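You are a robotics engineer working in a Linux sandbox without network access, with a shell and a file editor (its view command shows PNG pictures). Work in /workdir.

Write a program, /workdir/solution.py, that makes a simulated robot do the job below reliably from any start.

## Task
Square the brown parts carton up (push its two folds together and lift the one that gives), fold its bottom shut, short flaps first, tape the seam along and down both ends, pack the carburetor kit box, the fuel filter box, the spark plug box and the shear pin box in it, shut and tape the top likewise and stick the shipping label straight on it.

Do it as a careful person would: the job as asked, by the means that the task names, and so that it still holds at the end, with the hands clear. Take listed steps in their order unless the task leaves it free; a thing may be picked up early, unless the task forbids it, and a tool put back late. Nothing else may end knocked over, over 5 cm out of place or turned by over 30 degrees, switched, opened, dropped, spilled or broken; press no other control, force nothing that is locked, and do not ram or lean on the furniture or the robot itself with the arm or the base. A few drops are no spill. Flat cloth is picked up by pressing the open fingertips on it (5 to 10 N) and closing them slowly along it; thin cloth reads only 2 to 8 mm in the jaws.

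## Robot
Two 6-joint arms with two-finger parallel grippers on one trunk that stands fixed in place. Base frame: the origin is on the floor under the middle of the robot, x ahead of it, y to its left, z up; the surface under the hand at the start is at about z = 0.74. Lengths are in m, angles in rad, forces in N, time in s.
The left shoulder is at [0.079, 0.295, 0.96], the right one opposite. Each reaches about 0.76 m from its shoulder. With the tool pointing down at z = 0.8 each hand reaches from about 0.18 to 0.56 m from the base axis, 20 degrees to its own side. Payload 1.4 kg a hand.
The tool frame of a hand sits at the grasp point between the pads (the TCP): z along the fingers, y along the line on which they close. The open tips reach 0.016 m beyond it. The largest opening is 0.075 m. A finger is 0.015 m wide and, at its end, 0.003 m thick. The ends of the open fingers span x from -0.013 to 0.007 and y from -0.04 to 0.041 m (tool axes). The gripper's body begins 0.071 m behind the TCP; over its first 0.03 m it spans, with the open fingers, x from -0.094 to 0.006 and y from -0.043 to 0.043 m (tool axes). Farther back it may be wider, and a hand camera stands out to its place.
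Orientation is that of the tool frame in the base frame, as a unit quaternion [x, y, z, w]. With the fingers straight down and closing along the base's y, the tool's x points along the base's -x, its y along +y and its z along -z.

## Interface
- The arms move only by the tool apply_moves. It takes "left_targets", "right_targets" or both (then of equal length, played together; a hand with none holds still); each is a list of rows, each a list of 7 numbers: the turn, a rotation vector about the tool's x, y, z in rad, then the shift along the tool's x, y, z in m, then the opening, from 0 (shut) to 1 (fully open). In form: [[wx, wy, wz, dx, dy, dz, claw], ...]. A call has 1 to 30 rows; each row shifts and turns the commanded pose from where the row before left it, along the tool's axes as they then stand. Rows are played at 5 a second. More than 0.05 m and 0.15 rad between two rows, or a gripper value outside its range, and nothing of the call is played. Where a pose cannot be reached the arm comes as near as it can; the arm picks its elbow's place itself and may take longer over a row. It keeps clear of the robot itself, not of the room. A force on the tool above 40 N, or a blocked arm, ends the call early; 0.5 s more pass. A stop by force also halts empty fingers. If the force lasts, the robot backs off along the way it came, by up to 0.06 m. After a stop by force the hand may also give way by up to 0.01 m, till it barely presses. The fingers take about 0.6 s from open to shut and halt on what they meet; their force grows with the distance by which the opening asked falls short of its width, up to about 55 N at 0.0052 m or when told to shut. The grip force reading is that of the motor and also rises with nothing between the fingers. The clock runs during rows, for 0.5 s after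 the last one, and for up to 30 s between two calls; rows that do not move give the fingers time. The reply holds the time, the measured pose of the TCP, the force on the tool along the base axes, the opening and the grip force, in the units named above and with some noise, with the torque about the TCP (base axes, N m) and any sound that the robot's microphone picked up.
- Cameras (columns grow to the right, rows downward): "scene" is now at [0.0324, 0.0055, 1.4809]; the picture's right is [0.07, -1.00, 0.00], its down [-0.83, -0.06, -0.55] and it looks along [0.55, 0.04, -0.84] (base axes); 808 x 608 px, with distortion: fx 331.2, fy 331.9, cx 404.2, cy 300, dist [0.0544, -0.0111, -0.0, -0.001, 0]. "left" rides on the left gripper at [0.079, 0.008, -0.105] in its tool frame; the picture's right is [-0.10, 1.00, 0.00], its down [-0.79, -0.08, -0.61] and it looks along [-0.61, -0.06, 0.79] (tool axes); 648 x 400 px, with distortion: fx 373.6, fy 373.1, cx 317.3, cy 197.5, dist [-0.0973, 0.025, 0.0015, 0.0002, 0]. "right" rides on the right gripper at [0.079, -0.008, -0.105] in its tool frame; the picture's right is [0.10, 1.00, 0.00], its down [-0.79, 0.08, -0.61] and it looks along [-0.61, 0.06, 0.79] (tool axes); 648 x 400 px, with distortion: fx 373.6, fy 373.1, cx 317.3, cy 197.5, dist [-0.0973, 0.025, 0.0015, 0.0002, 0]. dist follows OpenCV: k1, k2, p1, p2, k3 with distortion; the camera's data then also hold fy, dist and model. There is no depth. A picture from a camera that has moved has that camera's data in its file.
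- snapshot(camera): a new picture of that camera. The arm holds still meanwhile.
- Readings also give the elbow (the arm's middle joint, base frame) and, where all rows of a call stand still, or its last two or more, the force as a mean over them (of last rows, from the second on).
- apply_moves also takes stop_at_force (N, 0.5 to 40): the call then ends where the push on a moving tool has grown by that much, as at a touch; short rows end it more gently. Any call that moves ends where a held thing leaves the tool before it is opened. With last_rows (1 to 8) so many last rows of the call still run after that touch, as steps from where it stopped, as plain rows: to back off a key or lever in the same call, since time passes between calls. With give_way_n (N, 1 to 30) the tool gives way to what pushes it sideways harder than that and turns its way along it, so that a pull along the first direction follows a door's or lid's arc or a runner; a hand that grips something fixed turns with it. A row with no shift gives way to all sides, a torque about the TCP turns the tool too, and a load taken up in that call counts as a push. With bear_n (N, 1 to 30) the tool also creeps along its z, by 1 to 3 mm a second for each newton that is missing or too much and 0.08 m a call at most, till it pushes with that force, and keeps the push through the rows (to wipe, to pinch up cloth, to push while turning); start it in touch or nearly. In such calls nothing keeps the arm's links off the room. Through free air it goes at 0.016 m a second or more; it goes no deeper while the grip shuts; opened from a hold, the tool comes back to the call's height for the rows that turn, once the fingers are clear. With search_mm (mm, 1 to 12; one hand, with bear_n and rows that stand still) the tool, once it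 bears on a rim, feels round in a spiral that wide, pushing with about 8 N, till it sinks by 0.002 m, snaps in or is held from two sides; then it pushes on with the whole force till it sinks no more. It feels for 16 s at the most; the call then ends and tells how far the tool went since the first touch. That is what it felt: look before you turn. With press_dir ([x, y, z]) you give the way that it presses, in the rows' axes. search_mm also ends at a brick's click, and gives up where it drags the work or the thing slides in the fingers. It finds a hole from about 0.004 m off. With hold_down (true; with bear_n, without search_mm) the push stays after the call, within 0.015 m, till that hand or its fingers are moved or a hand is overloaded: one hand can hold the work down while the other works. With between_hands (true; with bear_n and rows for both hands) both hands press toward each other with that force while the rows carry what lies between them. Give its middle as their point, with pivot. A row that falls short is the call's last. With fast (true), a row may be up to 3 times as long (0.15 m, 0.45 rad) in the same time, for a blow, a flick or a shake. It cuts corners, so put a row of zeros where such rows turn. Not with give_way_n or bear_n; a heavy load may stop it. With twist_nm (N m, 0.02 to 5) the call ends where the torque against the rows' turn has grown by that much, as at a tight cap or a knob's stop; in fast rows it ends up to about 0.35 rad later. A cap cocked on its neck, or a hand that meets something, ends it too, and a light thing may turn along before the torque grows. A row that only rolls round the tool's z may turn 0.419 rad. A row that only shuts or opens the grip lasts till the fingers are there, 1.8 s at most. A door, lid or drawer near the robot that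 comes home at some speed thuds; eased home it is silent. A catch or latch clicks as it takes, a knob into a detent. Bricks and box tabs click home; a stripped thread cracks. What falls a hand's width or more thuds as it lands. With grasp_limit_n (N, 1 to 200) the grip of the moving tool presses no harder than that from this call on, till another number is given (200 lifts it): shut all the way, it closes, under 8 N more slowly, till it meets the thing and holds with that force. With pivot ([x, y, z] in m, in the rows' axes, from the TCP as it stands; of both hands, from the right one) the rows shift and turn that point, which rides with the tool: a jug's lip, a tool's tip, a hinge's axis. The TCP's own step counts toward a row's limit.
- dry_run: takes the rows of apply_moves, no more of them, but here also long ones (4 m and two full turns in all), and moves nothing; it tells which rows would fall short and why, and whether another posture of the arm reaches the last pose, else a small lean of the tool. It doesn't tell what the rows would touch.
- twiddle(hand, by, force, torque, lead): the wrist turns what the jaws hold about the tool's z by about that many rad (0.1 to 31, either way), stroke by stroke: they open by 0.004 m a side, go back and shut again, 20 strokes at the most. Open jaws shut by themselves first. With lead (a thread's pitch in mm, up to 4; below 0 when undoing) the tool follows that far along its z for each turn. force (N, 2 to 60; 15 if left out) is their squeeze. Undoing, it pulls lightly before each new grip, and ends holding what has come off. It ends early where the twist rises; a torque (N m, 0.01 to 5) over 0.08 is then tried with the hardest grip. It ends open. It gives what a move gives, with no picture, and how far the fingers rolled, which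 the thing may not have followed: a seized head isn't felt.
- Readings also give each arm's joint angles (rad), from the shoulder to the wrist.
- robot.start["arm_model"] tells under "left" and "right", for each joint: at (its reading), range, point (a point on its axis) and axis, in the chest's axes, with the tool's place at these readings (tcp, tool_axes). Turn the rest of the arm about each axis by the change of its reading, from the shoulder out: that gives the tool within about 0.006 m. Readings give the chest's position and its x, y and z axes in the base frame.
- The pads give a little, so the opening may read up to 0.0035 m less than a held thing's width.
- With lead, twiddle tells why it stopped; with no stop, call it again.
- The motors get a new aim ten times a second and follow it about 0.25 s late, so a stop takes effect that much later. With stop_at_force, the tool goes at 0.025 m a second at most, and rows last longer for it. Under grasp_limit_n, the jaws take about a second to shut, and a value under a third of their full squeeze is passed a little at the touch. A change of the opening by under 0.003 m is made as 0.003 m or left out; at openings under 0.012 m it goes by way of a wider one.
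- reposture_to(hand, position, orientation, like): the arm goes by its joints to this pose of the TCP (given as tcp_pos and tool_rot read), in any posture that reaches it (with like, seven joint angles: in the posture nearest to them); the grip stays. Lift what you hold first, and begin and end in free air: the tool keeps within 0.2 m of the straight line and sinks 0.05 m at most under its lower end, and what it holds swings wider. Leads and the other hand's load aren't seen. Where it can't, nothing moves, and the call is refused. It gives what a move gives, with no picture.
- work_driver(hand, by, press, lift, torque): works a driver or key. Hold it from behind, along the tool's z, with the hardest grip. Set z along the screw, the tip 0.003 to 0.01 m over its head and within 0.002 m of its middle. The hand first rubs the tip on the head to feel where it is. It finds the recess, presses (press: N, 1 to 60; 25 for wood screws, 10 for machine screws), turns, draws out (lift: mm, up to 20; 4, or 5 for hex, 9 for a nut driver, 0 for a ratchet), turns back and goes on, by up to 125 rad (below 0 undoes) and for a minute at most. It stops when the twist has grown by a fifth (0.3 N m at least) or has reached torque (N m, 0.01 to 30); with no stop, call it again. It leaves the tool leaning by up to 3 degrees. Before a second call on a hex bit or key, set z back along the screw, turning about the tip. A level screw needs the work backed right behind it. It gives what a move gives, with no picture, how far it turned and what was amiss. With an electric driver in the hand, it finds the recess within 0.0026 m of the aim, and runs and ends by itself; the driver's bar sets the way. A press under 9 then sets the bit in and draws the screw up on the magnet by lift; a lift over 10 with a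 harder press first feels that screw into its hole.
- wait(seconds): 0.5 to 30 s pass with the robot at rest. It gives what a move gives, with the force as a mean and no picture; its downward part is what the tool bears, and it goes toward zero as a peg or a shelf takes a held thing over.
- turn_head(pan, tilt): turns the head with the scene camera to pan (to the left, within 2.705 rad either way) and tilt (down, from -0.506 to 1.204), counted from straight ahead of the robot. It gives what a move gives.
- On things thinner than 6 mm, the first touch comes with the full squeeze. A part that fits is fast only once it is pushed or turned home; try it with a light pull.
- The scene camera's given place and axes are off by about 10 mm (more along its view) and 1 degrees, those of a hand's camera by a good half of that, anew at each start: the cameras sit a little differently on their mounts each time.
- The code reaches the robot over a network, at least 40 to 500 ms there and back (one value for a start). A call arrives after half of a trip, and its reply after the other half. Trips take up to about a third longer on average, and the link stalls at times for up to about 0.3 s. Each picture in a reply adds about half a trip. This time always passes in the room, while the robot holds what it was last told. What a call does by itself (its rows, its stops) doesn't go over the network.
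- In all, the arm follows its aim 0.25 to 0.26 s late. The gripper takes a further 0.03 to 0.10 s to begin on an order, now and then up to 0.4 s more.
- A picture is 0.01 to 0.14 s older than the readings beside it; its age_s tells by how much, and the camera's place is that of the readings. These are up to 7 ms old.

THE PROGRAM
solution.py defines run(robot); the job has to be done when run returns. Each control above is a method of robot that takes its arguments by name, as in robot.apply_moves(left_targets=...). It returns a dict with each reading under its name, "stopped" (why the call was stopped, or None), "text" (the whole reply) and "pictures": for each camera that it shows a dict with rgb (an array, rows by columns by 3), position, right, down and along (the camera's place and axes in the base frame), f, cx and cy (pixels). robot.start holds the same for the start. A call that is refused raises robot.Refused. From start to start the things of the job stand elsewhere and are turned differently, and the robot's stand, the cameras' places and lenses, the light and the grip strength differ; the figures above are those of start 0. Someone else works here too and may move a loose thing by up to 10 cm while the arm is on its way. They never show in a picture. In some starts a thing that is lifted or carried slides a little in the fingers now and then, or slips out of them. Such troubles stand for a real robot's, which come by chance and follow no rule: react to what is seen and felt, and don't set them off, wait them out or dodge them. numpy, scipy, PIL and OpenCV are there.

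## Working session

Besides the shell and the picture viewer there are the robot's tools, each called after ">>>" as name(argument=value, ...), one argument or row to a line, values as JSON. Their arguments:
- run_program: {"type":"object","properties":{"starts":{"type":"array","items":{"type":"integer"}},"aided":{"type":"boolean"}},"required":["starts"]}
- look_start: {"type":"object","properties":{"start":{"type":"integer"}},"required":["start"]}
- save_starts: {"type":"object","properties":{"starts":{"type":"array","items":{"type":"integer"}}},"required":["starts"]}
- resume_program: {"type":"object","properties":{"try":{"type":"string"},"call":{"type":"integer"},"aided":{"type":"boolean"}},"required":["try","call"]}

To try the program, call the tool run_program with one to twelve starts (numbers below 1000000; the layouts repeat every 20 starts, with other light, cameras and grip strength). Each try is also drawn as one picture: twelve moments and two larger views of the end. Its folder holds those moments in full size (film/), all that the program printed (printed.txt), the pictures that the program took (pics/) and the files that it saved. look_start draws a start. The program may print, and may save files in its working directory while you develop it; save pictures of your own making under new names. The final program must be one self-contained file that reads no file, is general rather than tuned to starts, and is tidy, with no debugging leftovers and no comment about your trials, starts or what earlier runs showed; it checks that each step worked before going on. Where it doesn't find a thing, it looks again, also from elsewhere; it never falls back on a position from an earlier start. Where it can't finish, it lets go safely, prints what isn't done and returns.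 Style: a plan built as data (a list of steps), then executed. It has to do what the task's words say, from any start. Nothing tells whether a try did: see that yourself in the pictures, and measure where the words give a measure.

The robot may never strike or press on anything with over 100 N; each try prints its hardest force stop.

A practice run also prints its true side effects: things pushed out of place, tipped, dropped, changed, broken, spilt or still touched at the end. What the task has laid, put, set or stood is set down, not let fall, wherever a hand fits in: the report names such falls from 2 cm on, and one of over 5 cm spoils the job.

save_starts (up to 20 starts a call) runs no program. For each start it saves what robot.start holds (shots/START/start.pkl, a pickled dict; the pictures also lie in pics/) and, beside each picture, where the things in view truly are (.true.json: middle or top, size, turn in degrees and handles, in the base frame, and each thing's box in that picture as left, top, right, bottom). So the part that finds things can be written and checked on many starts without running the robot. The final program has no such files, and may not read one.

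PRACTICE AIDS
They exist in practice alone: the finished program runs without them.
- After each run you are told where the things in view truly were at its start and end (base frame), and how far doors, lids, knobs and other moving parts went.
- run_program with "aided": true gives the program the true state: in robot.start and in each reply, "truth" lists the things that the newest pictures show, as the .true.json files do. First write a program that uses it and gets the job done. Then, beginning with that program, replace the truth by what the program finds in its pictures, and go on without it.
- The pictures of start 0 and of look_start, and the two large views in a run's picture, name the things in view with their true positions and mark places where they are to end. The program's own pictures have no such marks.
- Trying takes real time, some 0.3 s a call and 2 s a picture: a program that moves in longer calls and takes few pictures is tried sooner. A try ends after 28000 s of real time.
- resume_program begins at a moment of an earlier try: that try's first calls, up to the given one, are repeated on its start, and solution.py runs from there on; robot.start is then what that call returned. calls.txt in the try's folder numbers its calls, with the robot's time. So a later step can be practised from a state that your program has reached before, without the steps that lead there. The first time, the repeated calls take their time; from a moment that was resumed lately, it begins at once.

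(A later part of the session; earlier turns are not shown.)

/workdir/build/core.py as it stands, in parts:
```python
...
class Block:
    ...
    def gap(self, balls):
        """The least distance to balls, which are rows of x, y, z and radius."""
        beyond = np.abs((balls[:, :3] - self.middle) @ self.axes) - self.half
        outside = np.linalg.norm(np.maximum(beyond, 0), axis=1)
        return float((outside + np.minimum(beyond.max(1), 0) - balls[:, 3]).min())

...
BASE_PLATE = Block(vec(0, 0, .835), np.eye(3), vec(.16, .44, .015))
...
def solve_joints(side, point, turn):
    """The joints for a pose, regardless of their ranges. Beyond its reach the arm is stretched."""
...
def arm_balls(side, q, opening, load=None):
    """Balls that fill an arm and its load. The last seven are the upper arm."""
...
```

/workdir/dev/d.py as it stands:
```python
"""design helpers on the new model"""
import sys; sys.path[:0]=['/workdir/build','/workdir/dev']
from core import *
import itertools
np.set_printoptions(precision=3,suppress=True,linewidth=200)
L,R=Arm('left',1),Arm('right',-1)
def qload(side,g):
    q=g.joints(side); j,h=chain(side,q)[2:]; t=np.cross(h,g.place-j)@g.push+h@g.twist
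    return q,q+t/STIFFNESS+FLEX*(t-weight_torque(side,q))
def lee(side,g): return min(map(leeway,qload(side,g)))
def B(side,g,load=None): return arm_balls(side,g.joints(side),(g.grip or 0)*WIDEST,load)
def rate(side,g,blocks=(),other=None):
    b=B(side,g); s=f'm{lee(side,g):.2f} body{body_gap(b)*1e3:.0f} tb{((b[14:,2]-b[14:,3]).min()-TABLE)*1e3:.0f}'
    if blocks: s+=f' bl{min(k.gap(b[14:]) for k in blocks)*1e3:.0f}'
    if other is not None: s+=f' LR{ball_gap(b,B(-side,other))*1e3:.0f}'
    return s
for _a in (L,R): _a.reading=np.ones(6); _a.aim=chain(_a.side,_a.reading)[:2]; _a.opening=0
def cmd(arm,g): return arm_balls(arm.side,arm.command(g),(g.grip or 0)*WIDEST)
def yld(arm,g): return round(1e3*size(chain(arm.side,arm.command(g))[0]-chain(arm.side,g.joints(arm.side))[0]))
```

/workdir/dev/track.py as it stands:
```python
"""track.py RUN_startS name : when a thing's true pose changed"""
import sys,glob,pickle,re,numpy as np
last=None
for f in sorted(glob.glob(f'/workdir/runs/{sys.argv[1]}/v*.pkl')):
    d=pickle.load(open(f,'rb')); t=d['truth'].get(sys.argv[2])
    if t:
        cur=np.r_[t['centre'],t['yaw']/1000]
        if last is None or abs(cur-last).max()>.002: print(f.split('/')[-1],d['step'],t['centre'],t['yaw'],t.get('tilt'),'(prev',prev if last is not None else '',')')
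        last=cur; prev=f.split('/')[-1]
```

```bash
cd /workdir; cat src/50_things.py
```

```text
# ---------------------------------------------------------------------------------------------
# The things, and how to find them
# ---------------------------------------------------------------------------------------------

# Colours after balancing on the grey table: least and greatest hue, and the saturation at an edge.
BROWN = (22, 40, .22)
ORANGE = (20, 40, .56)
RED = (-18, 14, .33)
GUN_COLOURS = (-18, 40, .52)


def balanced(view):
    """Hue, saturation and brightness, such that the table is grey and of brightness 1."""
    if not hasattr(view, 'hsv'):
        spots = np.array([(x, y, TABLE) for x in np.arange(.25, .62, .01) for y in np.arange(-.6, .5, .01)])
        u, v = view.pixels(spots).round().astype(int).T
        seen = (u >= 0) & (u < view.rgb.shape[1]) & (v >= 0) & (v < view.rgb.shape[0])
        colours = view.rgb[v[seen], u[seen]][~hidden(view)[v[seen], u[seen]]] + 1.
        colours = colours[np.ptp(colours, axis=1) < .3 * colours.max(1)]
        grey = np.median(colours, axis=0) if len(colours) > 20 else vec(115, 115, 115)
        view.hsv = cv2.cvtColor(((view.rgb + 1.) / grey).astype(np.float32), cv2.COLOR_RGB2HSV)
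    return view.hsv


def outline(view, points):
    return cv2.convexHull(view.pixels(points).astype(np.float32))[:, 0]


def hidden(view, blocks=()):
    """The pixels that the robot or these blocks may cover."""
    mask = np.zeros(view.rgb.shape[:2], np.uint8)
    depths = (view.robot[:, :3] - view.place) @ view.axes[:, 2]
    for pixel, radius, depth in zip(view.pixels(view.robot[:, :3]), view.robot[:, 3], depths):
        if depth > .03:
            slant = math.hypot(1, size(view.slopes(pixel)) / 2)
            cv2.circle(mask, pixel.astype(int).tolist(), int((radius + .003) * slant / depth * view.focus[0] + 2), 1, -1)
    for block in [*blocks, *([] if view.side else [BASE_PLATE])]:
        cv2.fillConvexPoly(mask, outline(view, block.corners()).round().astype(np.int32), 1)
    return mask > 0


def tinted(view, colour):
    """For each pixel, from 1 where it has this colour to -1 where it has not."""
    low, high, edge = colour
    hue, saturation, brightness = cv2.split(balanced(view))
    inside = (high - low) / 2 - np.abs(nearest(hue, (low + high) / 2) - (low + high) / 2)
    return np.minimum.reduce([(saturation - edge) / .12, inside / 3, (brightness - .2) / .05]).clip(-1, 1)


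def patches(evidence, least=25):
    """The pixels of each connected patch, largest first."""
    mask = cv2.morphologyEx((evidence > 0).astype(np.uint8), cv2.MORPH_CLOSE, np.ones((3, 3), np.uint8))
    _, labels, stats, _ = cv2.connectedComponentsWithStats(mask)
    order = [n for n in np.argsort(-stats[:, cv2.CC_STAT_AREA]) if n and stats[n, cv2.CC_STAT_AREA] >= least]
    return [np.argwhere(labels == n)[:, ::-1] for n in order[:12]]


def within_reach(point):
    return -.05 < point[0] < .8 and abs(point[1]) < .75


class Fit:
    """Lays the outline of a shape over the evidence in a picture.

    A shape is a function from numbers to solids, each given by its corners. `cover` tells how well
    the pixels within the outline agree, `spill` how much of its border is of the same colour, and
    `seen` how much of it is in view.
    """

    def __init__(self, view, evidence, shape, starts, steps, unknown):
        self.view, self.shape = view, shape
        pixels = view.pixels(np.concatenate([solid for start in starts for solid in shape(start)]))
        pad = 8 + .15 * np.ptp(pixels, axis=0).max()
        self.corner = np.floor(pixels.min(0) - pad).clip(-500, 1000)
        self.extent = np.ceil(pixels.max(0) + pad - self.corner).clip(1, 900).astype(int)
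        self.zoom = float(np.clip(300 / self.extent.max(), .5, 4))
        self.known, self.evidence = self.cut(~unknown), self.cut(np.where(unknown, 0, evidence))
        self.values = self.refine(np.array(max(starts, key=self.score), float), steps)
        inside = self.draw(self.values) > 127
        border = (cv2.dilate(inside.astype(np.uint8), np.ones((17, 17), np.uint8)) > 0) & ~cv2.dilate(
            inside.astype(np.uint8), np.ones((7, 7), np.uint8)).astype(bool)
        self.seen = self.known[inside].sum() / max(1, inside.sum())
        self.cover = (self.evidence[inside] > 0).sum() / max(1, self.known[inside].sum())
        self.spill = (self.evidence[border] > 0).sum() / max(1, self.known[border].sum())
        self.quality = self.cover - self.spill if self.seen > .3 else 0

    def cut(self, picture):
        return cv2.warpAffine(picture.astype(np.float32), np.c_[np.eye(2), -self.corner] * self.zoom,
                              (self.extent * self.zoom).astype(int).tolist())

    def polygon(self, solid):
        return (((outline(self.view, solid) - self.corner) * self.zoom).clip(-5000, 5000) * 16).astype(np.int32)

    def draw(self, values):
        mask = np.zeros(self.evidence.shape, np.uint8)
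        for solid in self.shape(values):
            cv2.fillConvexPoly(mask, self.polygon(solid), 255, cv2.LINE_AA, 4)
        return mask

    def score(self, values):
        return float(np.vdot(self.draw(values).astype(np.float32), self.evidence)) / 255

    def refine(self, values, steps):
        for scale in (1, .3):
            simplex = values + np.r_[[np.zeros(len(steps))], np.diag(steps) * scale]
            values = minimize(lambda tried: -self.score(tried), values, method='Nelder-Mead', options=dict(
                initial_simplex=simplex, maxfev=50 * len(steps), xatol=1, fatol=.3)).x
        return values


class CartonFit(Fit):
    """A fit of faces that are each of even brightness; later faces cover earlier ones.

    The numbers are x, y, bearing, shear and the flaps' angles. The last five leave their
    expected values only for good evidence.
    """

    def __init__(self, view, evidence, shape, starts, steps, unknown):
        self.expected, self.shade = starts[0][3:], None
        super().__init__(view, evidence, shape, starts, steps, unknown)

    def score(self, values):
        if self.shade is None:
            self.shade = self.cut(np.log(balanced(self.view)[..., 2] + .3))
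        faces = np.zeros(self.evidence.shape, np.uint8)
        for n, face in enumerate(self.shape(values), 1):
            cv2.fillConvexPoly(faces, self.polygon(face), n, cv2.LINE_8, 4)
        counted = (faces > 0) & (self.known > .9)
        labels, shade = faces[counted], self.shade[counted]
        means = np.bincount(labels, shade) / np.bincount(labels).clip(1)
        uneven = np.minimum(np.abs(shade - means[labels]) * 1.5, .6).sum()
        surprise = 25 * np.log1p(((values[3:] - self.expected) / 8) ** 2).sum() + 10 * abs(values[3])
        return float(self.evidence[counted].sum() - uneven - surprise * self.zoom ** 2)

    def refine(self, values, steps):
        values = np.r_[super().refine(values, steps)[:4], values[4:]]
        for k in range(4, len(values)):
            values = max((np.r_[values[:k], angle, values[k + 1:]] for angle in range(-40, 100, 8)), key=self.score)
        return super().refine(values, steps)


def thickest(patch):
    """The pixel that lies deepest inside a patch."""
    corner = patch.min(0) - 1
    mask = np.zeros(np.ptp(patch, axis=0) + 3, np.uint8)
    mask[tuple((patch - corner).T)] = 1
    return corner + np.unravel_index(cv2.distanceTransform(mask, cv2.DIST_L2, 5).argmax(), mask.shape)


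def search(view, evidence, shape, height, bearings, unknown, centre=lambda patch: patch.mean(0), least=.65):
    """Fit a shape of x, y and bearing to each patch that may be it; returns the best fit or None."""
    fits = []
    for patch in patches(np.where(unknown, 0, evidence)):
        middle = view.on_level(centre(patch), height)[0]
        starts = [vec(*middle[:2], bearing) for bearing in bearings]
        expected = cv2.contourArea(outline(view, np.concatenate(shape(starts[0]))))
        if within_reach(middle) and .12 < len(patch) / max(expected, 1) < 2.5:
            fits.append(Fit(view, evidence, shape, starts, (.008, .008, 8), unknown))
    best = max(fits, key=lambda fit: fit.quality * min(1, fit.seen + .3), default=None)
    return best if best and best.quality > least else None


@dataclass(eq=False)
class Box:
    name: str
    measures: tuple
    colour: tuple
    place: np.ndarray = None
    bearing: float = 0.
    packed: bool = False

    def block(self, values=None, foot=TABLE):
        x, y, bearing = (*self.place[:2], self.bearing) if values is None else values
        return upright((x, y), bearing, *self.measures, foot)

    def evidence(self, view, lettering):
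        return cv2.morphologyEx(tinted(view, self.colour), cv2.MORPH_CLOSE, np.ones((lettering, lettering)))

    def find(self, view, blocks=()):
        fit = search(view, self.evidence(view, 21 if view.side else 7), lambda values: [self.block(values).corners()],
                     TABLE + self.measures[2] * .7, range(0, 180, 15), hidden(view, blocks))
        if fit:
            self.place, self.bearing = at_height(fit.values, TABLE), fit.values[2]
        return fit


@dataclass(eq=False)
class Gun:
    """The tape gun. Its own axes: x from the handle's middle to the roller, z up as it lies."""
    place: np.ndarray = None
    bearing: float = 0.
    name = 'tape gun'
    HEIGHT = TABLE + .029
    ROLL = vec(.1244, .024, 0)
    ROLLER = vec(.231, -.032, 0)
    BALANCE, WEIGHT = vec(.11, .01, 0), 4.5
    SOLIDS = (Block(NOTHING, np.eye(3), vec(.06, .011, .015)).corners(),
              ROLL + [level(angle) * .054 + Z * z for angle in range(0, 360, 20) for z in (-.025, .025)])

    def point(self, own):
        return self.place + spin(Z, self.bearing) @ own

    def block(self):
        return upright(self.point(vec(.093, .017, 0)), self.bearing, .307, .125, .06)

    def find(self, view, blocks=()):
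        def shape(values):
            return [at_height(values, self.HEIGHT) + (solid - self.ROLL) @ spin(Z, values[2]).T for solid in self.SOLIDS]

        fit = search(view, tinted(view, GUN_COLOURS), shape, self.HEIGHT, range(0, 360, 4),
                     hidden(view, blocks), thickest, .7)
        if fit:
            self.bearing = nearest(fit.values[2], -50)
            self.place = at_height(fit.values, self.HEIGHT) - spin(Z, self.bearing) @ self.ROLL
        return fit


@dataclass(eq=False)
class Label:
    """The label, lying level. The bearing points away from the end that overhangs its feeder."""
    place: np.ndarray = None
    bearing: float = 0.
    height: float = TABLE + .075
    name = 'shipping label'
    LENGTH, WIDTH = .114, .076

    def shape(self, values):
        return [upright(values, values[2], self.LENGTH, self.WIDTH, 0, self.height).corners()]

    def feeder(self):
        return upright(self.place + level(self.bearing) * .026, self.bearing, .125, .125, .075)

    @staticmethod
    def evidence(view):
        _, saturation, brightness = cv2.split(balanced(view))
        white = np.minimum((brightness - 1.35) / .25, (.25 - saturation) / .05).clip(-1, 1)
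        return cv2.morphologyEx(white, cv2.MORPH_CLOSE, np.ones((21, 21) if view.side else (7, 7)))

    def find(self, view, blocks=()):
        fit = search(view, self.evidence(view), self.shape, self.height, range(0, 180, 15), hidden(view, blocks))
        if fit:
            self.place = at_height(fit.values, self.height)
            self.bearing = nearest(fit.values[2], heading(self.place) / 2, 180)
        return fit

    def refine(self, view):
        """Fit it again, near where it is thought to be."""
        fit = Fit(view, self.evidence(view), self.shape, [(*self.place[:2], self.bearing)], (.008, .008, 5), hidden(view))
        self.place, self.bearing = at_height(fit.values, self.height), fit.values[2]
        return fit


@dataclass(eq=False)
class FlatCarton:
    """The folded carton. The bearing points from its bottom flaps to its top flaps."""
    place: np.ndarray = None
    bearing: float = 0.
    name = 'flat carton'

    def block(self, values=None):
        x, y, bearing = (*self.place[:2], self.bearing) if values is None else values
        return upright((x, y), bearing, .256, .361, .009)

    def point(self, ahead, left, up):
        return self.place + spin(Z, self.bearing) @ vec(ahead, left, up)

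    def find(self, view, blocks=()):
        evidence = np.minimum(tinted(view, BROWN), -tinted(view, GUN_COLOURS))
        fit = search(view, cv2.morphologyEx(evidence, cv2.MORPH_CLOSE, np.ones((5, 5))),
                     lambda values: [self.block(values).corners()], TABLE + .009, range(-90, 90, 6),
                     hidden(view, blocks))
        if fit:
            self.place, self.bearing = at_height(fit.values, TABLE), nearest(fit.values[2], 0, 180)
        return fit


@dataclass(eq=False)
class Carton:
    """The squared carton. The bearing runs along its seam, away from the robot.

    `flaps` are the angles of the near, far, left and right flap of the end that is being shut:
    0 is in line with the wall, 90 is shut. `quarters` counts the quarter turns from bottom up.
    """
    place: np.ndarray
    bearing: float
    flaps: np.ndarray
    quarters: int = 0
    shear: float = 0.
    rips: int = 0           # how often tape was heard to run onto the upper end
    name = 'carton'
    LENGTH, WIDTH, HEIGHT, FLAP, BOARD = .21, .15, .106, .075, .0037

    @property
    def along(self):
        return level(self.bearing)

    @property
    def across(self):
        return level(self.bearing + 90)

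    @property
    def middle(self):
        return at_height(self.place, TABLE + (.129, .109, .0567)[self.quarters])

    def point(self, along, across, up):
        """A point, counted from the middle of the shut upper face."""
        return self.middle + self.along * along + self.across * across + Z * (self.HEIGHT / 2 + self.BOARD + up)

    def block(self):
        if self.quarters == 1:
            return upright(self.place - self.along * .036, self.bearing, .19, .165, .22)
        height = self.point(0, 0, self.FLAP * max(0, *map(cos, self.flaps)))[2] - TABLE
        near, far, left, right = (self.FLAP * sin(max(0, -angle)) for angle in self.flaps)
        return upright(self.place + (self.along * (far - near) + self.across * (left - right)) / 2, self.bearing,
                       .22 + near + far, .16 + left + right, height)

    def faces(self, eye):
        """The floor, the walls and the flaps, in the order in which they cover each other."""
        rim = np.array([X * along * (self.LENGTH + self.BOARD) + level(90 + self.shear) * across * (self.WIDTH + self.BOARD)
                        + Z * self.HEIGHT for along, across in ((-1, -1), (-1, 1), (1, 1), (1, -1))]) / 2
        drop, walls, flaps = Z * (.181 if self.quarters == 0 else .109), [], []
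        for k, angle in zip((0, 2, 1, 3), self.flaps):
            a, b = rim[k], rim[(k + 1) % 4]
            walls.append([a - drop, b - drop, b, a])
            slot, rise = unit(b - a) * .002, Z * self.BOARD * (sin(angle) / 2 - (k % 2 == 0))
            a, b = a + slot + rise, b - slot + rise
            reach = (Z * cos(angle) + unit(np.cross(slot, Z)) * sin(angle)) * (self.FLAP + self.BOARD / 2 * sin(angle))
            flaps.append([a, b, b + reach, a + reach])
        axes = spin(Z, self.bearing) @ spin(Y, -90 * (self.quarters == 1))
        floor, walls, flaps = (self.middle + np.array(part) @ axes.T for part in ([rim - drop], walls, flaps))
        return [*floor, *(face for part in (walls, flaps)
                          for face in sorted(part, key=lambda face: -size(face[2:].mean(0) - eye)))]

    def find(self, view, blocks=(), clutter=False):
        def posed(values):
            return replace(self, place=at_height(values, TABLE), bearing=values[2], shear=values[3],
                           flaps=values[4:] if len(values) > 4 else self.flaps)

        evidence, unknown = tinted(view, BROWN), hidden(view, blocks) | clutter
        solid = cv2.morphologyEx((evidence > 0).astype(np.uint8), cv2.MORPH_CLOSE, np.ones((5, 5), np.uint8))
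        evidence[binary_erosion(binary_fill_holes(solid), iterations=2)] = 1
        places = [view.on_level(patch.mean(0), self.point(0, 0, -.04)[2])[0]
                  for patch in patches(np.where(unknown, 0, evidence), 3000)]
        places = [self.place] + [place for place in places if size((place - self.place)[:2]) < .16]
        count = 4 if self.quarters == 1 else 8
        starts = [np.r_[place[:2], self.bearing + turn, 0, self.flaps][:count] for place in places for turn in (-15, 0, 15)]
        fit = CartonFit(view, evidence, lambda values: posed(values).faces(view.place), starts,
                        (.008, .008, 5, 5, 10, 10, 10, 10)[:count], unknown)
        vars(self).update(vars(posed(fit.values)))
        return fit


def find_leaflet(marks):
    """The leaning board with the instructions, as the plane that holds the most marks."""
    marks = marks[(marks[:, 2] > TABLE + .02) & (marks[:, 2] < TABLE + .3) & (marks[:, 0] < .9)]
    best = []
    for bearing in range(-70, 71):
        axes = spin(Z, bearing) @ spin(Y, 27)
        depths = marks @ axes[:, 0]
        for depth in np.arange(.1, .5, .004) - TABLE * sin(27) + .25:
            on = np.abs(depths - depth) < .005
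            if on.sum() > len(best):
                best, found = marks[on], (axes, depth)
    if len(best) < 20:
        return None
    axes, depth = found
    across = np.percentile(best @ axes[:, 1], (3, 97)).mean()
    middle = axes @ vec(depth, across, (TABLE + .133 - depth * axes[2, 0]) / axes[2, 2])
    return Block(middle, axes, vec(.004, .23, .155))


def boxes():
    return [Box('carburetor kit box', (.100, .054, .034), (200, 245, .3)),
            Box('fuel filter box', (.085, .042, .042), (90, 150, .24)),
            Box('spark plug box', (.088, .050, .026), (41, 66, .4)),
            Box('shear pin box', (.070, .045, .030), RED)]
```

```bash
cd /workdir; cat dev/harness.py; cat dev/stub.py; cat dev/probe.py; cat dev/dry.py dev/fake.py
```

```text
"""dev runner: logs every call, saves views with truth, checkpoints before each step"""
import sys,os,pickle,time,traceback,glob,shutil
import numpy as np, cv2
np.set_printoptions(precision=3,suppress=True,linewidth=200)
sys.path.insert(0,'/workdir/build')
import core as C
I=lambda v:','.join(str(int(round(x))) for x in v)
class S: n=0; truth={}; fresh={}; f=None; job=None; step=''; raw=[]; t=0
def log(*a): print(*a,file=S.f,flush=True)
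def fmt(x):
    if isinstance(x,(tuple,list)): return '('+' '.join(map(fmt,x))+')'
    if isinstance(x,np.ndarray): return '['+(I(x.ravel()*1e3) if abs(x).max()<1.3 else ','.join(f'{v:.1f}' for v in x.ravel()))+']'
    if isinstance(x,float): return f'{x*1e3:.0f}m' if abs(x)<1 else f'{x:.1f}'
    return str(x)
def note(*a): log('    '+' '.join(map(fmt,a)))
def cstr(T):
    out=[]
    for n,t in T.items():
        if n=='carton':
            c=np.array(t['centre'])
            if 'carton back wall' in T: c=(c+T['carton back wall']['centre'])/2
            out.append(f"C[{I(c*1e3)}]y{t['yaw']:.0f}t{t['tilt']}")
        elif 'now' in t and abs(t['now'])>1.5 and 'back wall' not in n and 'right wall' not in n: out.append(f"{''.join(w[0] for w in n.split()[1:])}{t['now']:.0f}")
    return ' '.join(sorted(out))
def take(r):
    if r.get('truth') is not None:
        S.fresh={t['name'].replace('brown parts ',''):t for t in r['truth']}; S.truth.update(S.fresh)
    S.t=r.get('t',S.t)
def true_carton(c,T=None):
    T=T or S.truth; f=np.array(T['carton']['centre']); m=(f+T['carton back wall']['centre'])/2
    c.place=C.at_height(m,.74)
    if c.quarters!=1: c.bearing=float(C.nearest(T['carton']['yaw'],-25,180))
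    c.shear=T['carton left wall']['now']-90
    names=['right bottom','left bottom','front bottom','back bottom'] if c.quarters==0 else ['left top','right top','front top','back top']
    c.flaps=np.array([T[f'carton {n} flap']['now'] for n in names],float)
    return c
S.true_carton=true_carton
def carton_error(c):
    try: t=true_carton(C.replace(c)); return 'err',(c.place-t.place)[:2],round(c.bearing-t.bearing),'true',I(t.flaps)
    except Exception: return '?'
S.carton_error=carton_error
def gun_pose(arm,hold):
    t=S.fresh.get('red tape gun')
    if not t: return None
    h=np.array(t['handles'][0]); d=np.array(t['centre'])-h; G=arm.turn()@hold.turn.T
    w=C.unit(G[:,2]-C.unit(d)*(G[:,2]@C.unit(d))); Gt=C.frame(w,d)@C.frame(C.Z,C.vec(.0937,.0177,0)).T
    return h+Gt@C.Gun.ROLLER,G
def gun_error(arm,hold):
    p=gun_pose(arm,hold); return p and (p[0]-arm.point(hold.own(C.Gun.ROLLER)))@p[1]
def true_roller(run):
    p=gun_pose(run.body.right,C.TAPING_GRIP); c=true_carton(C.replace(run.carton))
    return p and (p[0]-c.point(0,0,0))@C.spin(C.Z,c.bearing)
S.gun_error,S.true_roller=gun_error,true_roller
def box_error(b):
    t=S.truth[b.name]; return (b.place-t['centre'])[:2],round(C.nearest(b.bearing-t['yaw'],0,180))
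def box_in_hand(a,b):
    t=S.truth[b.name]; return (np.array(t['centre'])-a.point())@a.turn(),'tilt',t.get('tilt'),'z',t['centre'][2],'' if b.name in S.fresh else 'stale'
def packed(job):
    c=true_carton(C.replace(job.carton)); out=[]
    for b in job.boxes:
        t=S.truth[b.name]
        if b.packed: out.append(f"{b.name[:2]} {I((np.array(t['centre'])-c.place)@C.spin(C.Z,c.bearing)*1e3-C.Z*(7.4+500*b.measures[2]))} y{C.nearest(t['yaw']-c.bearing,0,180):.0f} t{t.get('tilt')}"+('' if b.name in S.fresh else '?'))
    return '; '.join(out)
S.box_error,S.box_in_hand,S.packed=box_error,box_in_hand,packed
def label(job):
    t=S.truth['shipping label']; c=true_carton(C.replace(job.carton))
    return 'true',(np.array(t['centre'])-c.point(0,0,0))@C.spin(C.Z,c.bearing),round(C.nearest(t['yaw']+90-c.bearing,0,180)),t.get('tilt'),'' if 'shipping label' in S.fresh else 'stale'
S.label=label
def auto(robot):
    """the checkpoint that a resumed run starts from"""
    r=robot.start; start=os.getcwd().rsplit('_',1)[1]; best=None
    if 't' in r and r['t']<.01: return None
    for f in glob.glob(f'/workdir/runs/*_{start}/marks.txt'):
        for l in open(f):
            ck,*v=l.split(); v=np.array(v,float); d=abs(v[0]-r['t'])*.002+np.abs(v[1:]-np.r_[r['left_tcp_pos'],r['right_tcp_pos']]).sum()
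            if best is None or d<=best[0]: best=d,os.path.dirname(f)+'/'+ck
    return best[1]
def patch():
    call,look=C.Body.call,C.Body.look
    def mycall(s,name,**kw):
        S.n+=1; r=call(s,name,**kw); take(r)
        if name=='snapshot': return r
        arms=[a for a in s.arms if a.name+'_targets' in kw]
        std=('t:','left_','right_','chest','head pan','left joints allow','right joints allow','stops so far','stopped in')
        extra=' / '.join(l for l in r['text'].split('\n') if not l.startswith(std))
        def aim(a):
            p,R=a.aim
            for row in kw[a.name+'_targets']: p,R=p+R@row[3:6],R@C.from_rotvec(row[:3])
            return p,R
        old={a:a.aim for a in arms}
        for a in arms: a.aim=aim(a)
        log(f'#{S.n}',*([name] if not arms else []),*[f"{a.name[0].upper()} {I(a.point()*1e3)} e{I((np.array(r[a.name+'_tcp_pos'])-a.aim[0])*1e3)} o{a.opening*1e3:.0f}" for a in arms],(r['stopped'] or '')[:90],extra[:160],'|',cstr(S.fresh))
        for a in arms: a.aim=old[a]
        return r
    def mylook(s,arm=None,*a,**k):
        v=look(s,arm,*a,**k); name=arm.name if arm else 'scene'; log(f'#{S.n} look {name} |',cstr(S.fresh))
        v.n=S.n; d=dict(v.__dict__); d['rgb']=cv2.imencode('.png',v.rgb)[1]
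        pickle.dump(dict(view=d,truth=dict(S.fresh),all=dict(S.truth),step=S.step,errors=s.errors),open(f'v{S.n:03d}_{name}.pkl','wb'))
        return v
    C.Body.call,C.Body.look,C.note=mycall,mylook,note; C.DEV=S
def load_view(f):
    d=pickle.load(open(f,'rb')); v=C.View.__new__(C.View); v.__dict__.update(d['view']); v.rgb=cv2.imdecode(v.rgb,1); v.truth=d['truth']; v.all=d['all']; v.step=d['step']; v.errors=d['errors']; return v
def trouble(e):
    log('TROUBLE',S.k,repr(e)[:230]); log('  @',' < '.join(f'{f.name}:{f.lineno}' for f in traceback.extract_tb(e.__traceback__)[::-1][:5]))
    try: S.job.body.look()
    except Exception: pass
    if S.strict: raise RuntimeError('stop at trouble')
S.trouble=trouble
def run(robot,resume=None,stop=None,plan=None,after=None,strict=False,first=None):
    """resume: checkpoint file; stop: index of the first step that is not run"""
    C.print=lambda *a:log('  print:',' '.join(a)[:120])
    S.f=open('log.txt','a'); patch(); take(robot.start); k=0; S.strict=strict
    if plan: C.PLAN=plan
    shutil.copy('/workdir/build/core.py','core_used.py')
    resume=resume or auto(robot)
    if resume:
        job,k,S.n,T=pickle.load(open(resume,'rb')); S.truth={**T,**S.truth}; job.body.robot=robot
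        for n,x in vars(C.Job(job.body)).items(): vars(job).setdefault(n,x)
        for a in job.body.arms:
            for n,x in vars(C.Arm(a.name,a.side)).items(): vars(a).setdefault(n,x)
        old=[a.point() for a in job.body.arms]
        if 'left_tcp_pos' in robot.start:
            for a in job.body.arms: a.read(robot.start)
        log('resumed',resume,S.n,[I((a.point()-p)*1e3) for a,p in zip(job.body.arms,old)],'|',cstr(S.fresh))
    else: job=C.Job(C.Body(robot))
    if first is not None: k=first
    S.job=job; t0=time.time(); end='done'; troubles=C.Counter(); fresh=True
    while True:
        if not fresh: r=job.body.call('wait',seconds=.5); print(f'ck{k:02d}_{S.n}.pkl',r['t'],*r['left_tcp_pos'],*r['right_tcp_pos'],file=open('marks.txt','a'))
        fresh=False; job.view=None; job.body.robot=None; pickle.dump((job,k,S.n,S.truth),open(f'ck{k:02d}_{S.n}.pkl','wb')); job.body.robot=robot
        if k==len(C.PLAN) or (stop is not None and k>=stop): break
        S.k=k; S.step=C.PLAN[k].what; log(f'== {k} {S.step} (call {S.n}, t {S.t:.0f})')
        try: k=C.carry_out(job,k,troubles)
        except Exception as e:
            end=f'FAIL {k} {e!r}'; log(end); log('  @',' < '.join(f'{f.name}:{f.lineno}' for f in traceback.extract_tb(e.__traceback__)[::-1][:5])); break
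        if k is None: end=f'FAIL {S.k}'; break
    try:
        if after and end=='done': after(job)
    except Exception as e: end=f'FAIL after: {e!r}'; log(end); log('  @',' < '.join(f'{f.name}:{f.lineno}' for f in traceback.extract_tb(e.__traceback__)[::-1][:5]))
    try: job.body.look(); job.body.call('turn_head',pan=2.6,tilt=-.5)
    except Exception: pass
    log('END',end,f't {S.t:.0f} real {time.time()-t0:.0f}')
import sys; sys.path.insert(0,'/workdir/dev'); import harness
def run(robot): harness.run(robot)
from d import *
import pickle,re
D=[]
for s,p,e,T,g,t in pickle.load(open('/workdir/runs/080_start6/probe.pkl','rb')):
    m=re.search(r"row 3: the arm would meet the robot's body; short by ([\d.]+)",t)
    if 'row 2' in t or 'row 1' in t: continue
    if m: D.append((s,e+X*float(m.group(1)),T,g,True))
    elif 'every row' in t: D.append((s,e,T,g,False))
"""dry.py layout first last : runs steps on the kinematic stand-in"""
import sys,json,glob,traceback; sys.path[:0]=['/workdir/build','/workdir/dev']
import core as C, numpy as np
from fake import Fake
class D:
    def __getattr__(s,n): return lambda *a,**k:None
C.DEV=D()
GUNS={3:(.25,-.36,0),6:(.065,-.57,-35),7:(.47,-.58,0),8:(.345,-.46,2),9:(.3,-.45,0),12:(.26,-.53,4),13:(.3,-.41,0),14:(.24,-.47,3),15:(.33,-.4,0),16:(.24,-.45,0),17:(.25,-.38,0)}
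def layout(k):
    T={}
    for f in glob.glob(f'/workdir/shots/{k}/pics/*.true.json'):
        t=json.load(open(f))
        for x in (t if isinstance(t,list) else t.get('things',t)): T[x['name']]=x
    return T
def make(k):
    job=C.Job(C.Body(Fake(k))); T=layout(k)
    job.find=lambda *a,**k:None; job.body.look=lambda *a:None; C.Box.find=lambda *a,**k:True; job.see_carton=lambda f=None:(f is not None and setattr(job.carton,'flaps',np.array(f,float)),job.carton)[1]
    if 'brown parts carton' in T:
        x=T['brown parts carton']; y=x['yaw']+90; job.flat.bearing=y; job.flat.place=C.at_height(x['centre'],.74)-C.level(y+90)*.075
    if 'red tape gun' in T: x=T['red tape gun']; job.gun.place=np.array(x['handles'][0]); job.gun.bearing=x['yaw']
    else: job.gun.place=C.vec(*GUNS[k][:2],.769); job.gun.bearing=GUNS[k][2]
    job.gun_home=C.replace(job.gun)
    if 'shipping label' in T: x=T['shipping label']; job.label.place=np.array(x['centre']); job.label.bearing=C.nearest(x['yaw']+90,0,180)
    for b in job.boxes: x=T[b.name]; b.place=C.at_height(x['centre'],.74); b.bearing=x['yaw']
    job.leaflet=C.Block(C.vec(.66,0,.873),C.spin(C.Y,27),C.vec(.004,.23,.155))
    return job
C.see_grip=lambda j,b,h:h; C.Job.on_table=lambda *a:True; C.Job.confirm=lambda *a:None
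if __name__=='__main__':
    for k in map(int,sys.argv[1].split(',')):
        job=make(k); job.park(); a,b=int(sys.argv[2]),int(sys.argv[3]); out=[]
        if a>5: job.carton=C.Carton(C.WORK_PLACE,C.WORK_BEARING,np.array([88.,88,50,50]) if 7<a<12 else np.zeros(4),int(sys.argv[4]) if len(sys.argv)>4 else 0)
        for p in C.PLAN[a:b]:
            t=job.body.robot.t; n=p.do.__name__; job.body.robot.held=.003 if 'pinch' in n else .022 if 'gun' in n else .047 if 'pack' in n else 0
            try: p.do(job,*p.arguments); out.append(f'{n} {job.body.robot.t-t:.0f}s')
            except Exception as e: out.append(f'{n} {e!r} '+' < '.join(f'{f.name}:{f.lineno}' for f in traceback.extract_tb(e.__traceback__)[::-1][:4]))
        print(k,'; '.join(out),*([job.gun_spot.place.round(2),job.gun_spot.bearing] if job.gun_spot else []))
"""kinematic stand-in for the robot: checks row limits, no physics"""
import sys,pickle; sys.path[:0]=['/workdir/build','/workdir/dev']
from core import *
class Fake:
    class Refused(Exception): pass
    def __init__(s,k=8):
        s.start=pickle.load(open(f'/workdir/shots/{k}/start.pkl','rb')); s.r=dict(s.start); s.t=0; s.held=0
        s.aim={n:(np.array(s.r[n+'_tcp_pos']),Rotation.from_quat(s.r[n+'_tool_rot']).as_matrix()) for n in('left','right')}
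    def reply(s): s.r.update(text='',t=s.t); return dict(s.r)
    def apply_moves(s,**k):
        for n,side in (('left',1),('right',-1)):
            for r in k.get(n+'_targets',[]):
                r=np.array(r); assert size(r[:3])<=.15 and size(r[3:6])<=.05,r
                p,R=s.aim[n]; s.aim[n]=p,R=p+R@r[3:6],R@from_rotvec(r[:3]); q=solve_joints(side,p,R); assert leeway(q)>-.002,(n,q)
                s.r[n+'_joint angles']=np.insert(q,2,0); s.r[n+'_tcp_pos']=p; s.r[n+'_opening']=max(r[6]*.075,s.held)
        s.t+=.5+.2*max(len(k.get(n+'_targets',[])) for n in('left','right')); return s.reply()
    def wait(s,seconds): s.t+=seconds; return s.reply()
    def turn_head(s,**k): return s.reply()
    def snapshot(s,camera): return s.reply()
```

```bash
cd /workdir; cp dev/stub.py solution.py; cat dev/d.py | head -30; dev/py <<'E'
from probe import *
import core as C
def post(b,x,y,r,top): return (np.linalg.norm(np.c_[b[:,:2]-(x,y),np.maximum(b[:,2]-top,0)],axis=1)-b[:,3]).min()-r
rows=[]
for s,p,T,g,hit in D:
    side=s if isinstance(s,int) else (1 if s=='left' else -1)
    q=solve_joints(side,p,T); b=arm_balls(side,q,g*.075 if g<=1 else g); l=b[:-7]
    rows.append((hit,BASE_PLATE.gap(l),post(b,-.04,0,0,2),*[post(l,.06,side*.3,0,t) for t in (.9,.93,.96)]))
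r=np.array(rows); h=r[:,0]>0
print(len(r),h.sum())
for k,top in enumerate((.9,.93,.96)):
  for rad in (.06,.068,.076):
    g=np.minimum.reduce([r[:,1]-.011,r[:,2]-.036,r[:,3+k]-rad])
    print(top,rad,'hit pct',np.percentile(g[h],(5,25,50,75,95,100)).round(3),'free min',np.percentile(g[~h],(0,5)).round(3))
E
grep -n -B6 -A3 "TROUBLE" runs/079_start5/log.txt | cut -c1-170 | head -30; grep -n -B6 -A3 "TROUBLE" runs/079_start12/log.txt | cut -c1-170 | head -12
```

```text
"""design helpers on the new model"""
import sys; sys.path[:0]=['/workdir/build','/workdir/dev']
from core import *
import itertools
np.set_printoptions(precision=3,suppress=True,linewidth=200)
L,R=Arm('left',1),Arm('right',-1)
def qload(side,g):
    q=g.joints(side); j,h=chain(side,q)[2:]; t=np.cross(h,g.place-j)@g.push+h@g.twist
    return q,q+t/STIFFNESS+FLEX*(t-weight_torque(side,q))
def lee(side,g): return min(map(leeway,qload(side,g)))
def B(side,g,load=None): return arm_balls(side,g.joints(side),(g.grip or 0)*WIDEST,load)
def rate(side,g,blocks=(),other=None):
    b=B(side,g); s=f'm{lee(side,g):.2f} body{body_gap(b)*1e3:.0f} tb{((b[14:,2]-b[14:,3]).min()-TABLE)*1e3:.0f}'
    if blocks: s+=f' bl{min(k.gap(b[14:]) for k in blocks)*1e3:.0f}'
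    if other is not None: s+=f' LR{ball_gap(b,B(-side,other))*1e3:.0f}'
    return s
for _a in (L,R): _a.reading=np.ones(6); _a.aim=chain(_a.side,_a.reading)[:2]; _a.opening=0
def cmd(arm,g): return arm_balls(arm.side,arm.command(g),(g.grip or 0)*WIDEST)
def yld(arm,g): return round(1e3*size(chain(arm.side,arm.command(g))[0]-chain(arm.side,g.joints(arm.side))[0]))
690 628
0.9 0.06 hit pct [-0.017 -0.008 -0.002  0.009  0.027  0.07 ] free min [-0.018 -0.015]
0.9 0.068 hit pct [-0.019 -0.008 -0.003  0.006  0.026  0.062] free min [-0.018 -0.015]
0.9 0.076 hit pct [-0.021 -0.009 -0.004  0.004  0.024  0.054] free min [-0.019 -0.017]
0.93 0.06 hit pct [-0.017 -0.008 -0.003  0.006  0.024  0.047] free min [-0.018 -0.015]
0.93 0.068 hit pct [-0.021 -0.009 -0.003  0.003  0.023  0.039] free min [-0.018 -0.015]
0.93 0.076 hit pct [-0.027 -0.011 -0.005  0.     0.023  0.032] free min [-0.019 -0.017]
0.96 0.06 hit pct [-0.017 -0.008 -0.003  0.004  0.023  0.037] free min [-0.018 -0.015]
0.96 0.068 hit pct [-0.022 -0.009 -0.004  0.001  0.023  0.032] free min [-0.018 -0.015]
0.96 0.076 hit pct [-0.029 -0.012 -0.005 -0.     0.022  0.032] free min [-0.019 -0.017]
790-#521 L 307,404,756 e0,2,-6 o74   | C[449,25,795]y-36t90 fbf90 lbf90 ltf-39 lw89
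791-    miss [0,0,1]
792-#522 L 305,402,755 e-2,1,-2 o0   | C[449,25,795]y-36t90 fbf90 lbf90 ltf-39 lw89
793-#523 L 297,403,804 e-6,3,46 o0   | C[449,25,795]y-36t90 fbf90 lbf90 ltf-39 lw89
794-#524 L 362,-69,994 e97,-444,203 o0   | C[405,-38,795]y-36t90 bbf90 fbf90 ltf-39 lw89 rtf-34
795-  print: Trying to pack the shear pin box: the shear pin box is not between the fingers.
796:TROUBLE 20 Trouble('the shear pin box is not between the fingers')
797-  @ see_grip:1958 < pack:2055 < carry_out:2291
798-#525 look scene | C[405,-38,795]y-36t90 bbf90 fbf90 ltf-39 lw89 rtf-34
799-#526 R 266,-502,1031 e5,-2,2 o75   | C[405,-38,795]y-36t90 bbf90 fbf90 ltf-39 lw89 rtf-34
--
1123-== 27 turn the carton for the label (call 722, t 1094)
1124-#723 look scene | C[446,25,795]y-34t90
1125-    carton [398,-39] -33.5 516m [89.4,90.6,97.2,95.2] 98 (err [-7,1] 1 true 90,90,90,90)
1126-#724 L 481,50,773 e232,-386,-232 o75   | C[446,25,795]y-34t90 btf90 fbf90 ftf90 lbf90 ltf90 lw88 rbf90 rtf90
1127-#725 R 330,-154,804 e63,308,-234 o75  right hand out of reach, approached as far as the arm can: row 12 (row 12: the arm would meet the robot's body; short by 0.02 m
1128-  print: Trying to turn the carton for the label: the right hand falls short of its goal.
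1129:TROUBLE 27 Trouble('the right hand falls short of its goal')
1130-  @ play:603 < travel:655 < travel:1128 < carry:1835 < shift_carton:1859
1131-#726 look scene | C[405,-40,795]y-34t90 bbf90 btf90 fbf90 ftf90 lbf90 ltf90 rbf90 rtf90
1132-#727 L 487,102,866 e-4,3,76 o75   | C[405,-40,795]y-34t90 bbf90 btf90 fbf90 ftf90 ltf90 rbf90 rtf90
--
1138-== 27 turn the carton for the label (call 732, t 1114)
1139-#733 look scene | C[446,25,795]y-34t90
1140-    carton [398,-39] -33.5 562m [88.7,90.6,98.3,95.6] 98 (err [-7,1] 1 true 90,90,90,90)
1141-#734 L 480,55,771 e232,-383,-233 o75   | C[446,25,795]y-34t90 btf90 fbf90 ftf90 lbf90 ltf90 lw88 rbf90 rtf90
1142-#735 R 329,-158,802 e62,305,-236 o75  right hand out of reach, approached as far as the arm can: row 12 (row 12: the arm would meet the robot's body; short by 0.021 
1143-  print: Trying to turn the carton for the label: the right hand falls short of its goal.
1144:TROUBLE 27 Trouble('the right hand falls short of its goal')
1145-  @ play:603 < travel:655 < travel:1128 < carry:1835 < shift_carton:1859
611-#411 L 453,478,766 e3,1,4 o75   | C[449,31,795]y-33t90
612-    miss [0,0,-6]
613-#412 L 454,477,767 e4,-1,11 o1   | C[449,31,795]y-33t90
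614-#413 L 447,475,806 e0,-1,48 o0   | C[449,31,795]y-33t90
615-#414 L 366,-64,1013 e-59,-513,191 o0   | C[410,-35,795]y-33t90 bbf90 lbf90 ltf-41 lw87 rtf-36
616-  print: Trying to pack the carburetor kit box: the carburetor kit box is not between the fingers.
617:TROUBLE 17 Trouble('the carburetor kit box is not between the fingers')
618-  @ see_grip:1958 < pack:2055 < carry_out:2291
619-#415 look scene | C[410,-35,795]y-33t90 bbf90 lbf90 ltf-41 lw87 rtf-36
620-#416 R 264,-504,1030 e4,-3,0 o74   | C[410,-35,795]y-33t90 bbf90 lbf90 ltf-41 lw87 rtf-36
--
726-    find spark plug box ([215,339,740] 19.0 95 82)
```

```bash
cd /workdir; dev/py dev/track.py 079_start5 "shear pin box" | head; sed -n 774,793p runs/079_start5/log.txt | cut -c1-110; dev/py dev/track.py 079_start12 "carburetor kit box" | head; sed -n 596,613p runs/079_start12/log.txt | cut -c1-110
```

```text
v004_scene.pkl look round [0.321, 0.377, 0.755] -175.0 0 (prev  )
v503_left.pkl pack the shear pin box [0.315, 0.376, 0.798] -175.0 1 (prev v494_left.pkl )
v512_scene.pkl pack the shear pin box [0.332, 0.385, 0.755] 150.0 0 (prev v503_left.pkl )
v525_scene.pkl pack the shear pin box [0.294, 0.321, 0.755] 140.0 0 (prev v515_left.pkl )
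v544_left.pkl pack the shear pin box [0.289, 0.321, 0.799] 140.0 1 (prev v535_left.pkl )
v553_scene.pkl pack the shear pin box [0.333, 0.323, 0.755] 150.0 0 (prev v544_left.pkl )
v566_left.pkl pack the shear pin box [0.434, -0.061, 1.006] 144.0 4 (prev v556_left.pkl )
v574_left.pkl pack the shear pin box [0.466, -0.047, 0.769] 145.0 12 (prev v566_left.pkl )
v577_left.pkl pack the shear pin box [0.466, -0.046, 0.762] 145.0 0 (prev v574_left.pkl )
v621_scene.pkl fold the long top flaps [0.459, -0.043, 0.762] 149.0 0 (prev v606_scene.pkl )
#511 L 243,498,1032 e-74,107,192 o74   | C[449,25,795]y-36t90
#512 look scene | C[449,25,795]y-36t90
    find shear pin box ([327,386,740] 150.2 98 100)
#513 L 326,391,827 e50,-100,-197 o74   | C[449,25,795]y-36t90 fbf90 lbf90 ltf-39 lw89
#514 wait   | C[449,25,795]y-36t90 fbf90 lbf90 ltf-39 lw89
#515 look left | C[449,25,795]y-36t90 fbf90 lbf90 ltf-39 lw89
    box [2,7,0] 816m ([-4,7] 1)
#516 L 306,409,813 e-8,13,-18 o74   | C[449,25,795]y-36t90 fbf90 lbf90 ltf-39 lw89
#517 L 307,408,793 e-1,2,-18 o74   | C[449,25,795]y-36t90 fbf90 lbf90 ltf-39 lw89
    miss [1,-3,-2]
#518 L 307,407,781 e0,2,-10 o74   | C[449,25,795]y-36t90 fbf90 lbf90 ltf-39 lw89
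    miss [1,-2,-1]
#519 L 307,406,770 e0,2,-9 o74   | C[449,25,795]y-36t90 fbf90 lbf90 ltf-39 lw89
    miss [0,-1,0]
#520 L 307,406,762 e0,3,-7 o74   | C[449,25,795]y-36t90 fbf90 lbf90 ltf-39 lw89
    miss [0,-1,1]
#521 L 307,404,756 e0,2,-6 o74   | C[449,25,795]y-36t90 fbf90 lbf90 ltf-39 lw89
    miss [0,0,1]
#522 L 305,402,755 e-2,1,-2 o0   | C[449,25,795]y-36t90 fbf90 lbf90 ltf-39 lw89
#523 L 297,403,804 e-6,3,46 o0   | C[449,25,795]y-36t90 fbf90 lbf90 ltf-39 lw89
v004_scene.pkl look round [0.422, 0.247, 0.757] -101.0 0 (prev  )
v076_left.pkl move the boxes out of the way [0.418, 0.247, 0.801] -101.0 1 (prev v067_left.pkl )
v085_scene.pkl move the boxes out of the way [0.428, 0.478, 0.757] -180.0 0 (prev v076_left.pkl )
v415_scene.pkl pack the carburetor kit box [0.474, 0.455, 0.757] 177.0 0 (prev v405_left.pkl )
v434_left.pkl pack the carburetor kit box [0.384, -0.019, 0.989] 148.0 18 (prev v424_left.pkl )
v442_left.pkl pack the carburetor kit box [0.394, 0.013, 0.772] 148.0 14 (prev v434_left.pkl )
v445_left.pkl pack the carburetor kit box [0.395, 0.014, 0.764] 148.0 0 (prev v442_left.pkl )
#402 look scene | C[449,31,795]y-33t90
    find carburetor kit box ([420,469,740] 921m 97 100)
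#403 L 408,459,812 e154,-29,-188 o75   | C[449,31,795]y-33t90 ltf-41
#404 wait   | C[449,31,795]y-33t90 ltf-41
#405 look left | C[449,31,795]y-33t90 ltf-41
    box [-6,9,0] -921m ([-13,0] 0)
#406 L 451,477,813 e48,10,-16 o75   | C[449,31,795]y-33t90
#407 L 457,481,802 e3,2,-13 o75   | C[449,31,795]y-33t90
    miss [-3,-2,-8]
#408 L 455,479,787 e2,0,-9 o75   | C[449,31,795]y-33t90
    miss [-1,0,-2]
#409 L 454,479,776 e2,1,-5 o75   | C[449,31,795]y-33t90
    miss [-1,0,-1]
#410 L 453,478,767 e2,1,-3 o75   | C[449,31,795]y-33t90
    miss [0,0,-1]
#411 L 453,478,766 e3,1,4 o75   | C[449,31,795]y-33t90
    miss [0,0,-6]
#412 L 454,477,767 e4,-1,11 o1   | C[449,31,795]y-33t90
```

```bash
cd /workdir; dev/py <<'E'
from probe import *
def post(b,x,y,r,top): return (np.linalg.norm(np.c_[b[:,:2]-(x,y),np.maximum(b[:,2]-top,0)],axis=1)-b[:,3])-r
rows=[]
for s,p,T,g,hit in D:
    side=s if isinstance(s,int) else (1 if s=='left' else -1)
    q=solve_joints(side,p,T); b=arm_balls(side,q,g*.075 if g<=1 else g); l=b[:-7]
    pl=np.array([BASE_PLATE.gap(x[None]) for x in l])-.011; ma=post(b,-.04,0,.036,2); ft=post(l,.06,side*.3,.068,.96)
    k=np.argmin([pl.min(),ma.min(),ft.min()]); a=(pl,ma,ft)[k]
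    rows.append((hit,k,a.argmin(),a.min(),b[a.argmin()],p,q,g))
from collections import defaultdict
G=defaultdict(list)
for r in rows: G[(r[0],r[1],r[2])].append(r[3])
for k in sorted(G):
    if len(G[k])>2: print(k,len(G[k]),(np.percentile(G[k],(0,50,100))*1e3).round())
for r in sorted([r for r in rows if r[0]],key=lambda r:-r[3])[:40:5]: print(r[1:])
E
```

```text
(False, np.int64(0), np.int64(0)) 7 [-5.  3. 13.]
(False, np.int64(0), np.int64(1)) 3 [1. 7. 7.]
(False, np.int64(0), np.int64(22)) 16 [-17.  -2.   8.]
(False, np.int64(1), np.int64(22)) 13 [-18.   0.  21.]
(False, np.int64(1), np.int64(25)) 5 [-8.  4. 17.]
(True, np.int64(0), np.int64(0)) 36 [-18.  -4.  26.]
(True, np.int64(0), np.int64(1)) 32 [-17.  -3.  28.]
(True, np.int64(0), np.int64(2)) 15 [-9. -3. 28.]
(True, np.int64(0), np.int64(3)) 11 [-9. -4. 26.]
(True, np.int64(0), np.int64(4)) 16 [-8.  0. 21.]
(True, np.int64(0), np.int64(5)) 25 [-7. -2. 26.]
(True, np.int64(0), np.int64(6)) 4 [-10.   9.  28.]
(True, np.int64(0), np.int64(8)) 29 [-6. -2. 30.]
(True, np.int64(0), np.int64(9)) 37 [-8. -1. 31.]
(True, np.int64(0), np.int64(10)) 7 [-8. -5. -1.]
(True, np.int64(0), np.int64(12)) 8 [-8. -3. 12.]
(True, np.int64(0), np.int64(13)) 3 [-6. -4. -1.]
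(True, np.int64(0), np.int64(14)) 5 [-11.   2.  17.]
(True, np.int64(0), np.int64(15)) 5 [-6.  2.  8.]
(True, np.int64(0), np.int64(16)) 20 [-13.  16.  32.]
(True, np.int64(0), np.int64(17)) 29 [-14.   2.  28.]
(True, np.int64(0), np.int64(19)) 5 [-19.  -3.   5.]
(True, np.int64(0), np.int64(22)) 179 [-26.  -8.  23.]
(True, np.int64(1), np.int64(22)) 7 [-18. -16.  -5.]
(True, np.int64(1), np.int64(25)) 3 [-9. -1.  3.]
(True, np.int64(2), np.int64(8)) 5 [-6.  0.  5.]
(True, np.int64(2), np.int64(9)) 6 [ 0.  4. 29.]
(True, np.int64(2), np.int64(16)) 3 [-2. 14. 22.]
(True, np.int64(2), np.int64(17)) 5 [-9.  0. 25.]
(True, np.int64(2), np.int64(21)) 3 [-20. -18. -14.]
(True, np.int64(2), np.int64(22)) 113 [-35. -10.  21.]
(True, np.int64(2), np.int64(23)) 3 [-7. 11. 12.]
(np.int64(0), np.int64(16), np.float64(0.03192537987108578), array([0.193, 0.037, 0.908, 0.024]), array([0.238, 0.013, 0.834]), array([ 1.077,  0.109,  2.422,  0.027,  1.583, -0.44 ]), 0.0)
(np.int64(2), np.int64(9), np.float64(0.02900900523955033), array([ 0.161, -0.271,  1.   ,  0.015]), array([ 0.175, -0.282,  0.951]), array([ 0.524, -0.632,  2.371,  1.303,  1.633, -0.796]), 0.0)
(np.int64(0), np.int64(1), np.float64(0.027547865883779044), array([ 0.199, -0.05 ,  0.874,  0.007]), array([ 0.199, -0.051,  0.884]), array([ 1.22 ,  0.135,  2.082,  0.765,  1.802, -0.164]), 0.0)
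(np.int64(0), np.int64(3), np.float64(0.026259045714807607), array([0.197, 0.086, 0.881, 0.011]), array([0.202, 0.078, 0.876]), array([ 1.341,  0.602,  1.472,  0.935,  1.873, -0.065]), 0.0)
(np.int64(0), np.int64(2), np.float64(0.025408483688002272), array([0.205, 0.143, 0.864, 0.011]), array([0.209, 0.151, 0.857]), array([ 0.849, -0.064,  2.38 ,  0.727,  1.508, -0.565]), 0.0)
(np.int64(0), np.int64(16), np.float64(0.023819048562616654), array([0.202, 0.378, 0.891, 0.024]), array([0.223, 0.386, 0.804]), array([-0.479, -0.083,  2.651,  0.531,  1.325, -1.397]), 0.0)
(np.int64(0), np.int64(0), np.float64(0.023069570566120485), array([ 0.198, -0.014,  0.865,  0.007]), array([ 0.199, -0.007,  0.871]), array([ 1.13 , -0.062,  2.473,  0.012,  1.527, -0.05 ]), 0.0)
(np.int64(2), np.int64(16), np.float64(0.022056685755010796), array([ 0.149, -0.232,  0.981,  0.024]), array([ 0.183, -0.236,  0.897]), array([ 0.76 , -0.533,  2.537,  1.137,  2.053,  1.569]), 0.0)
```

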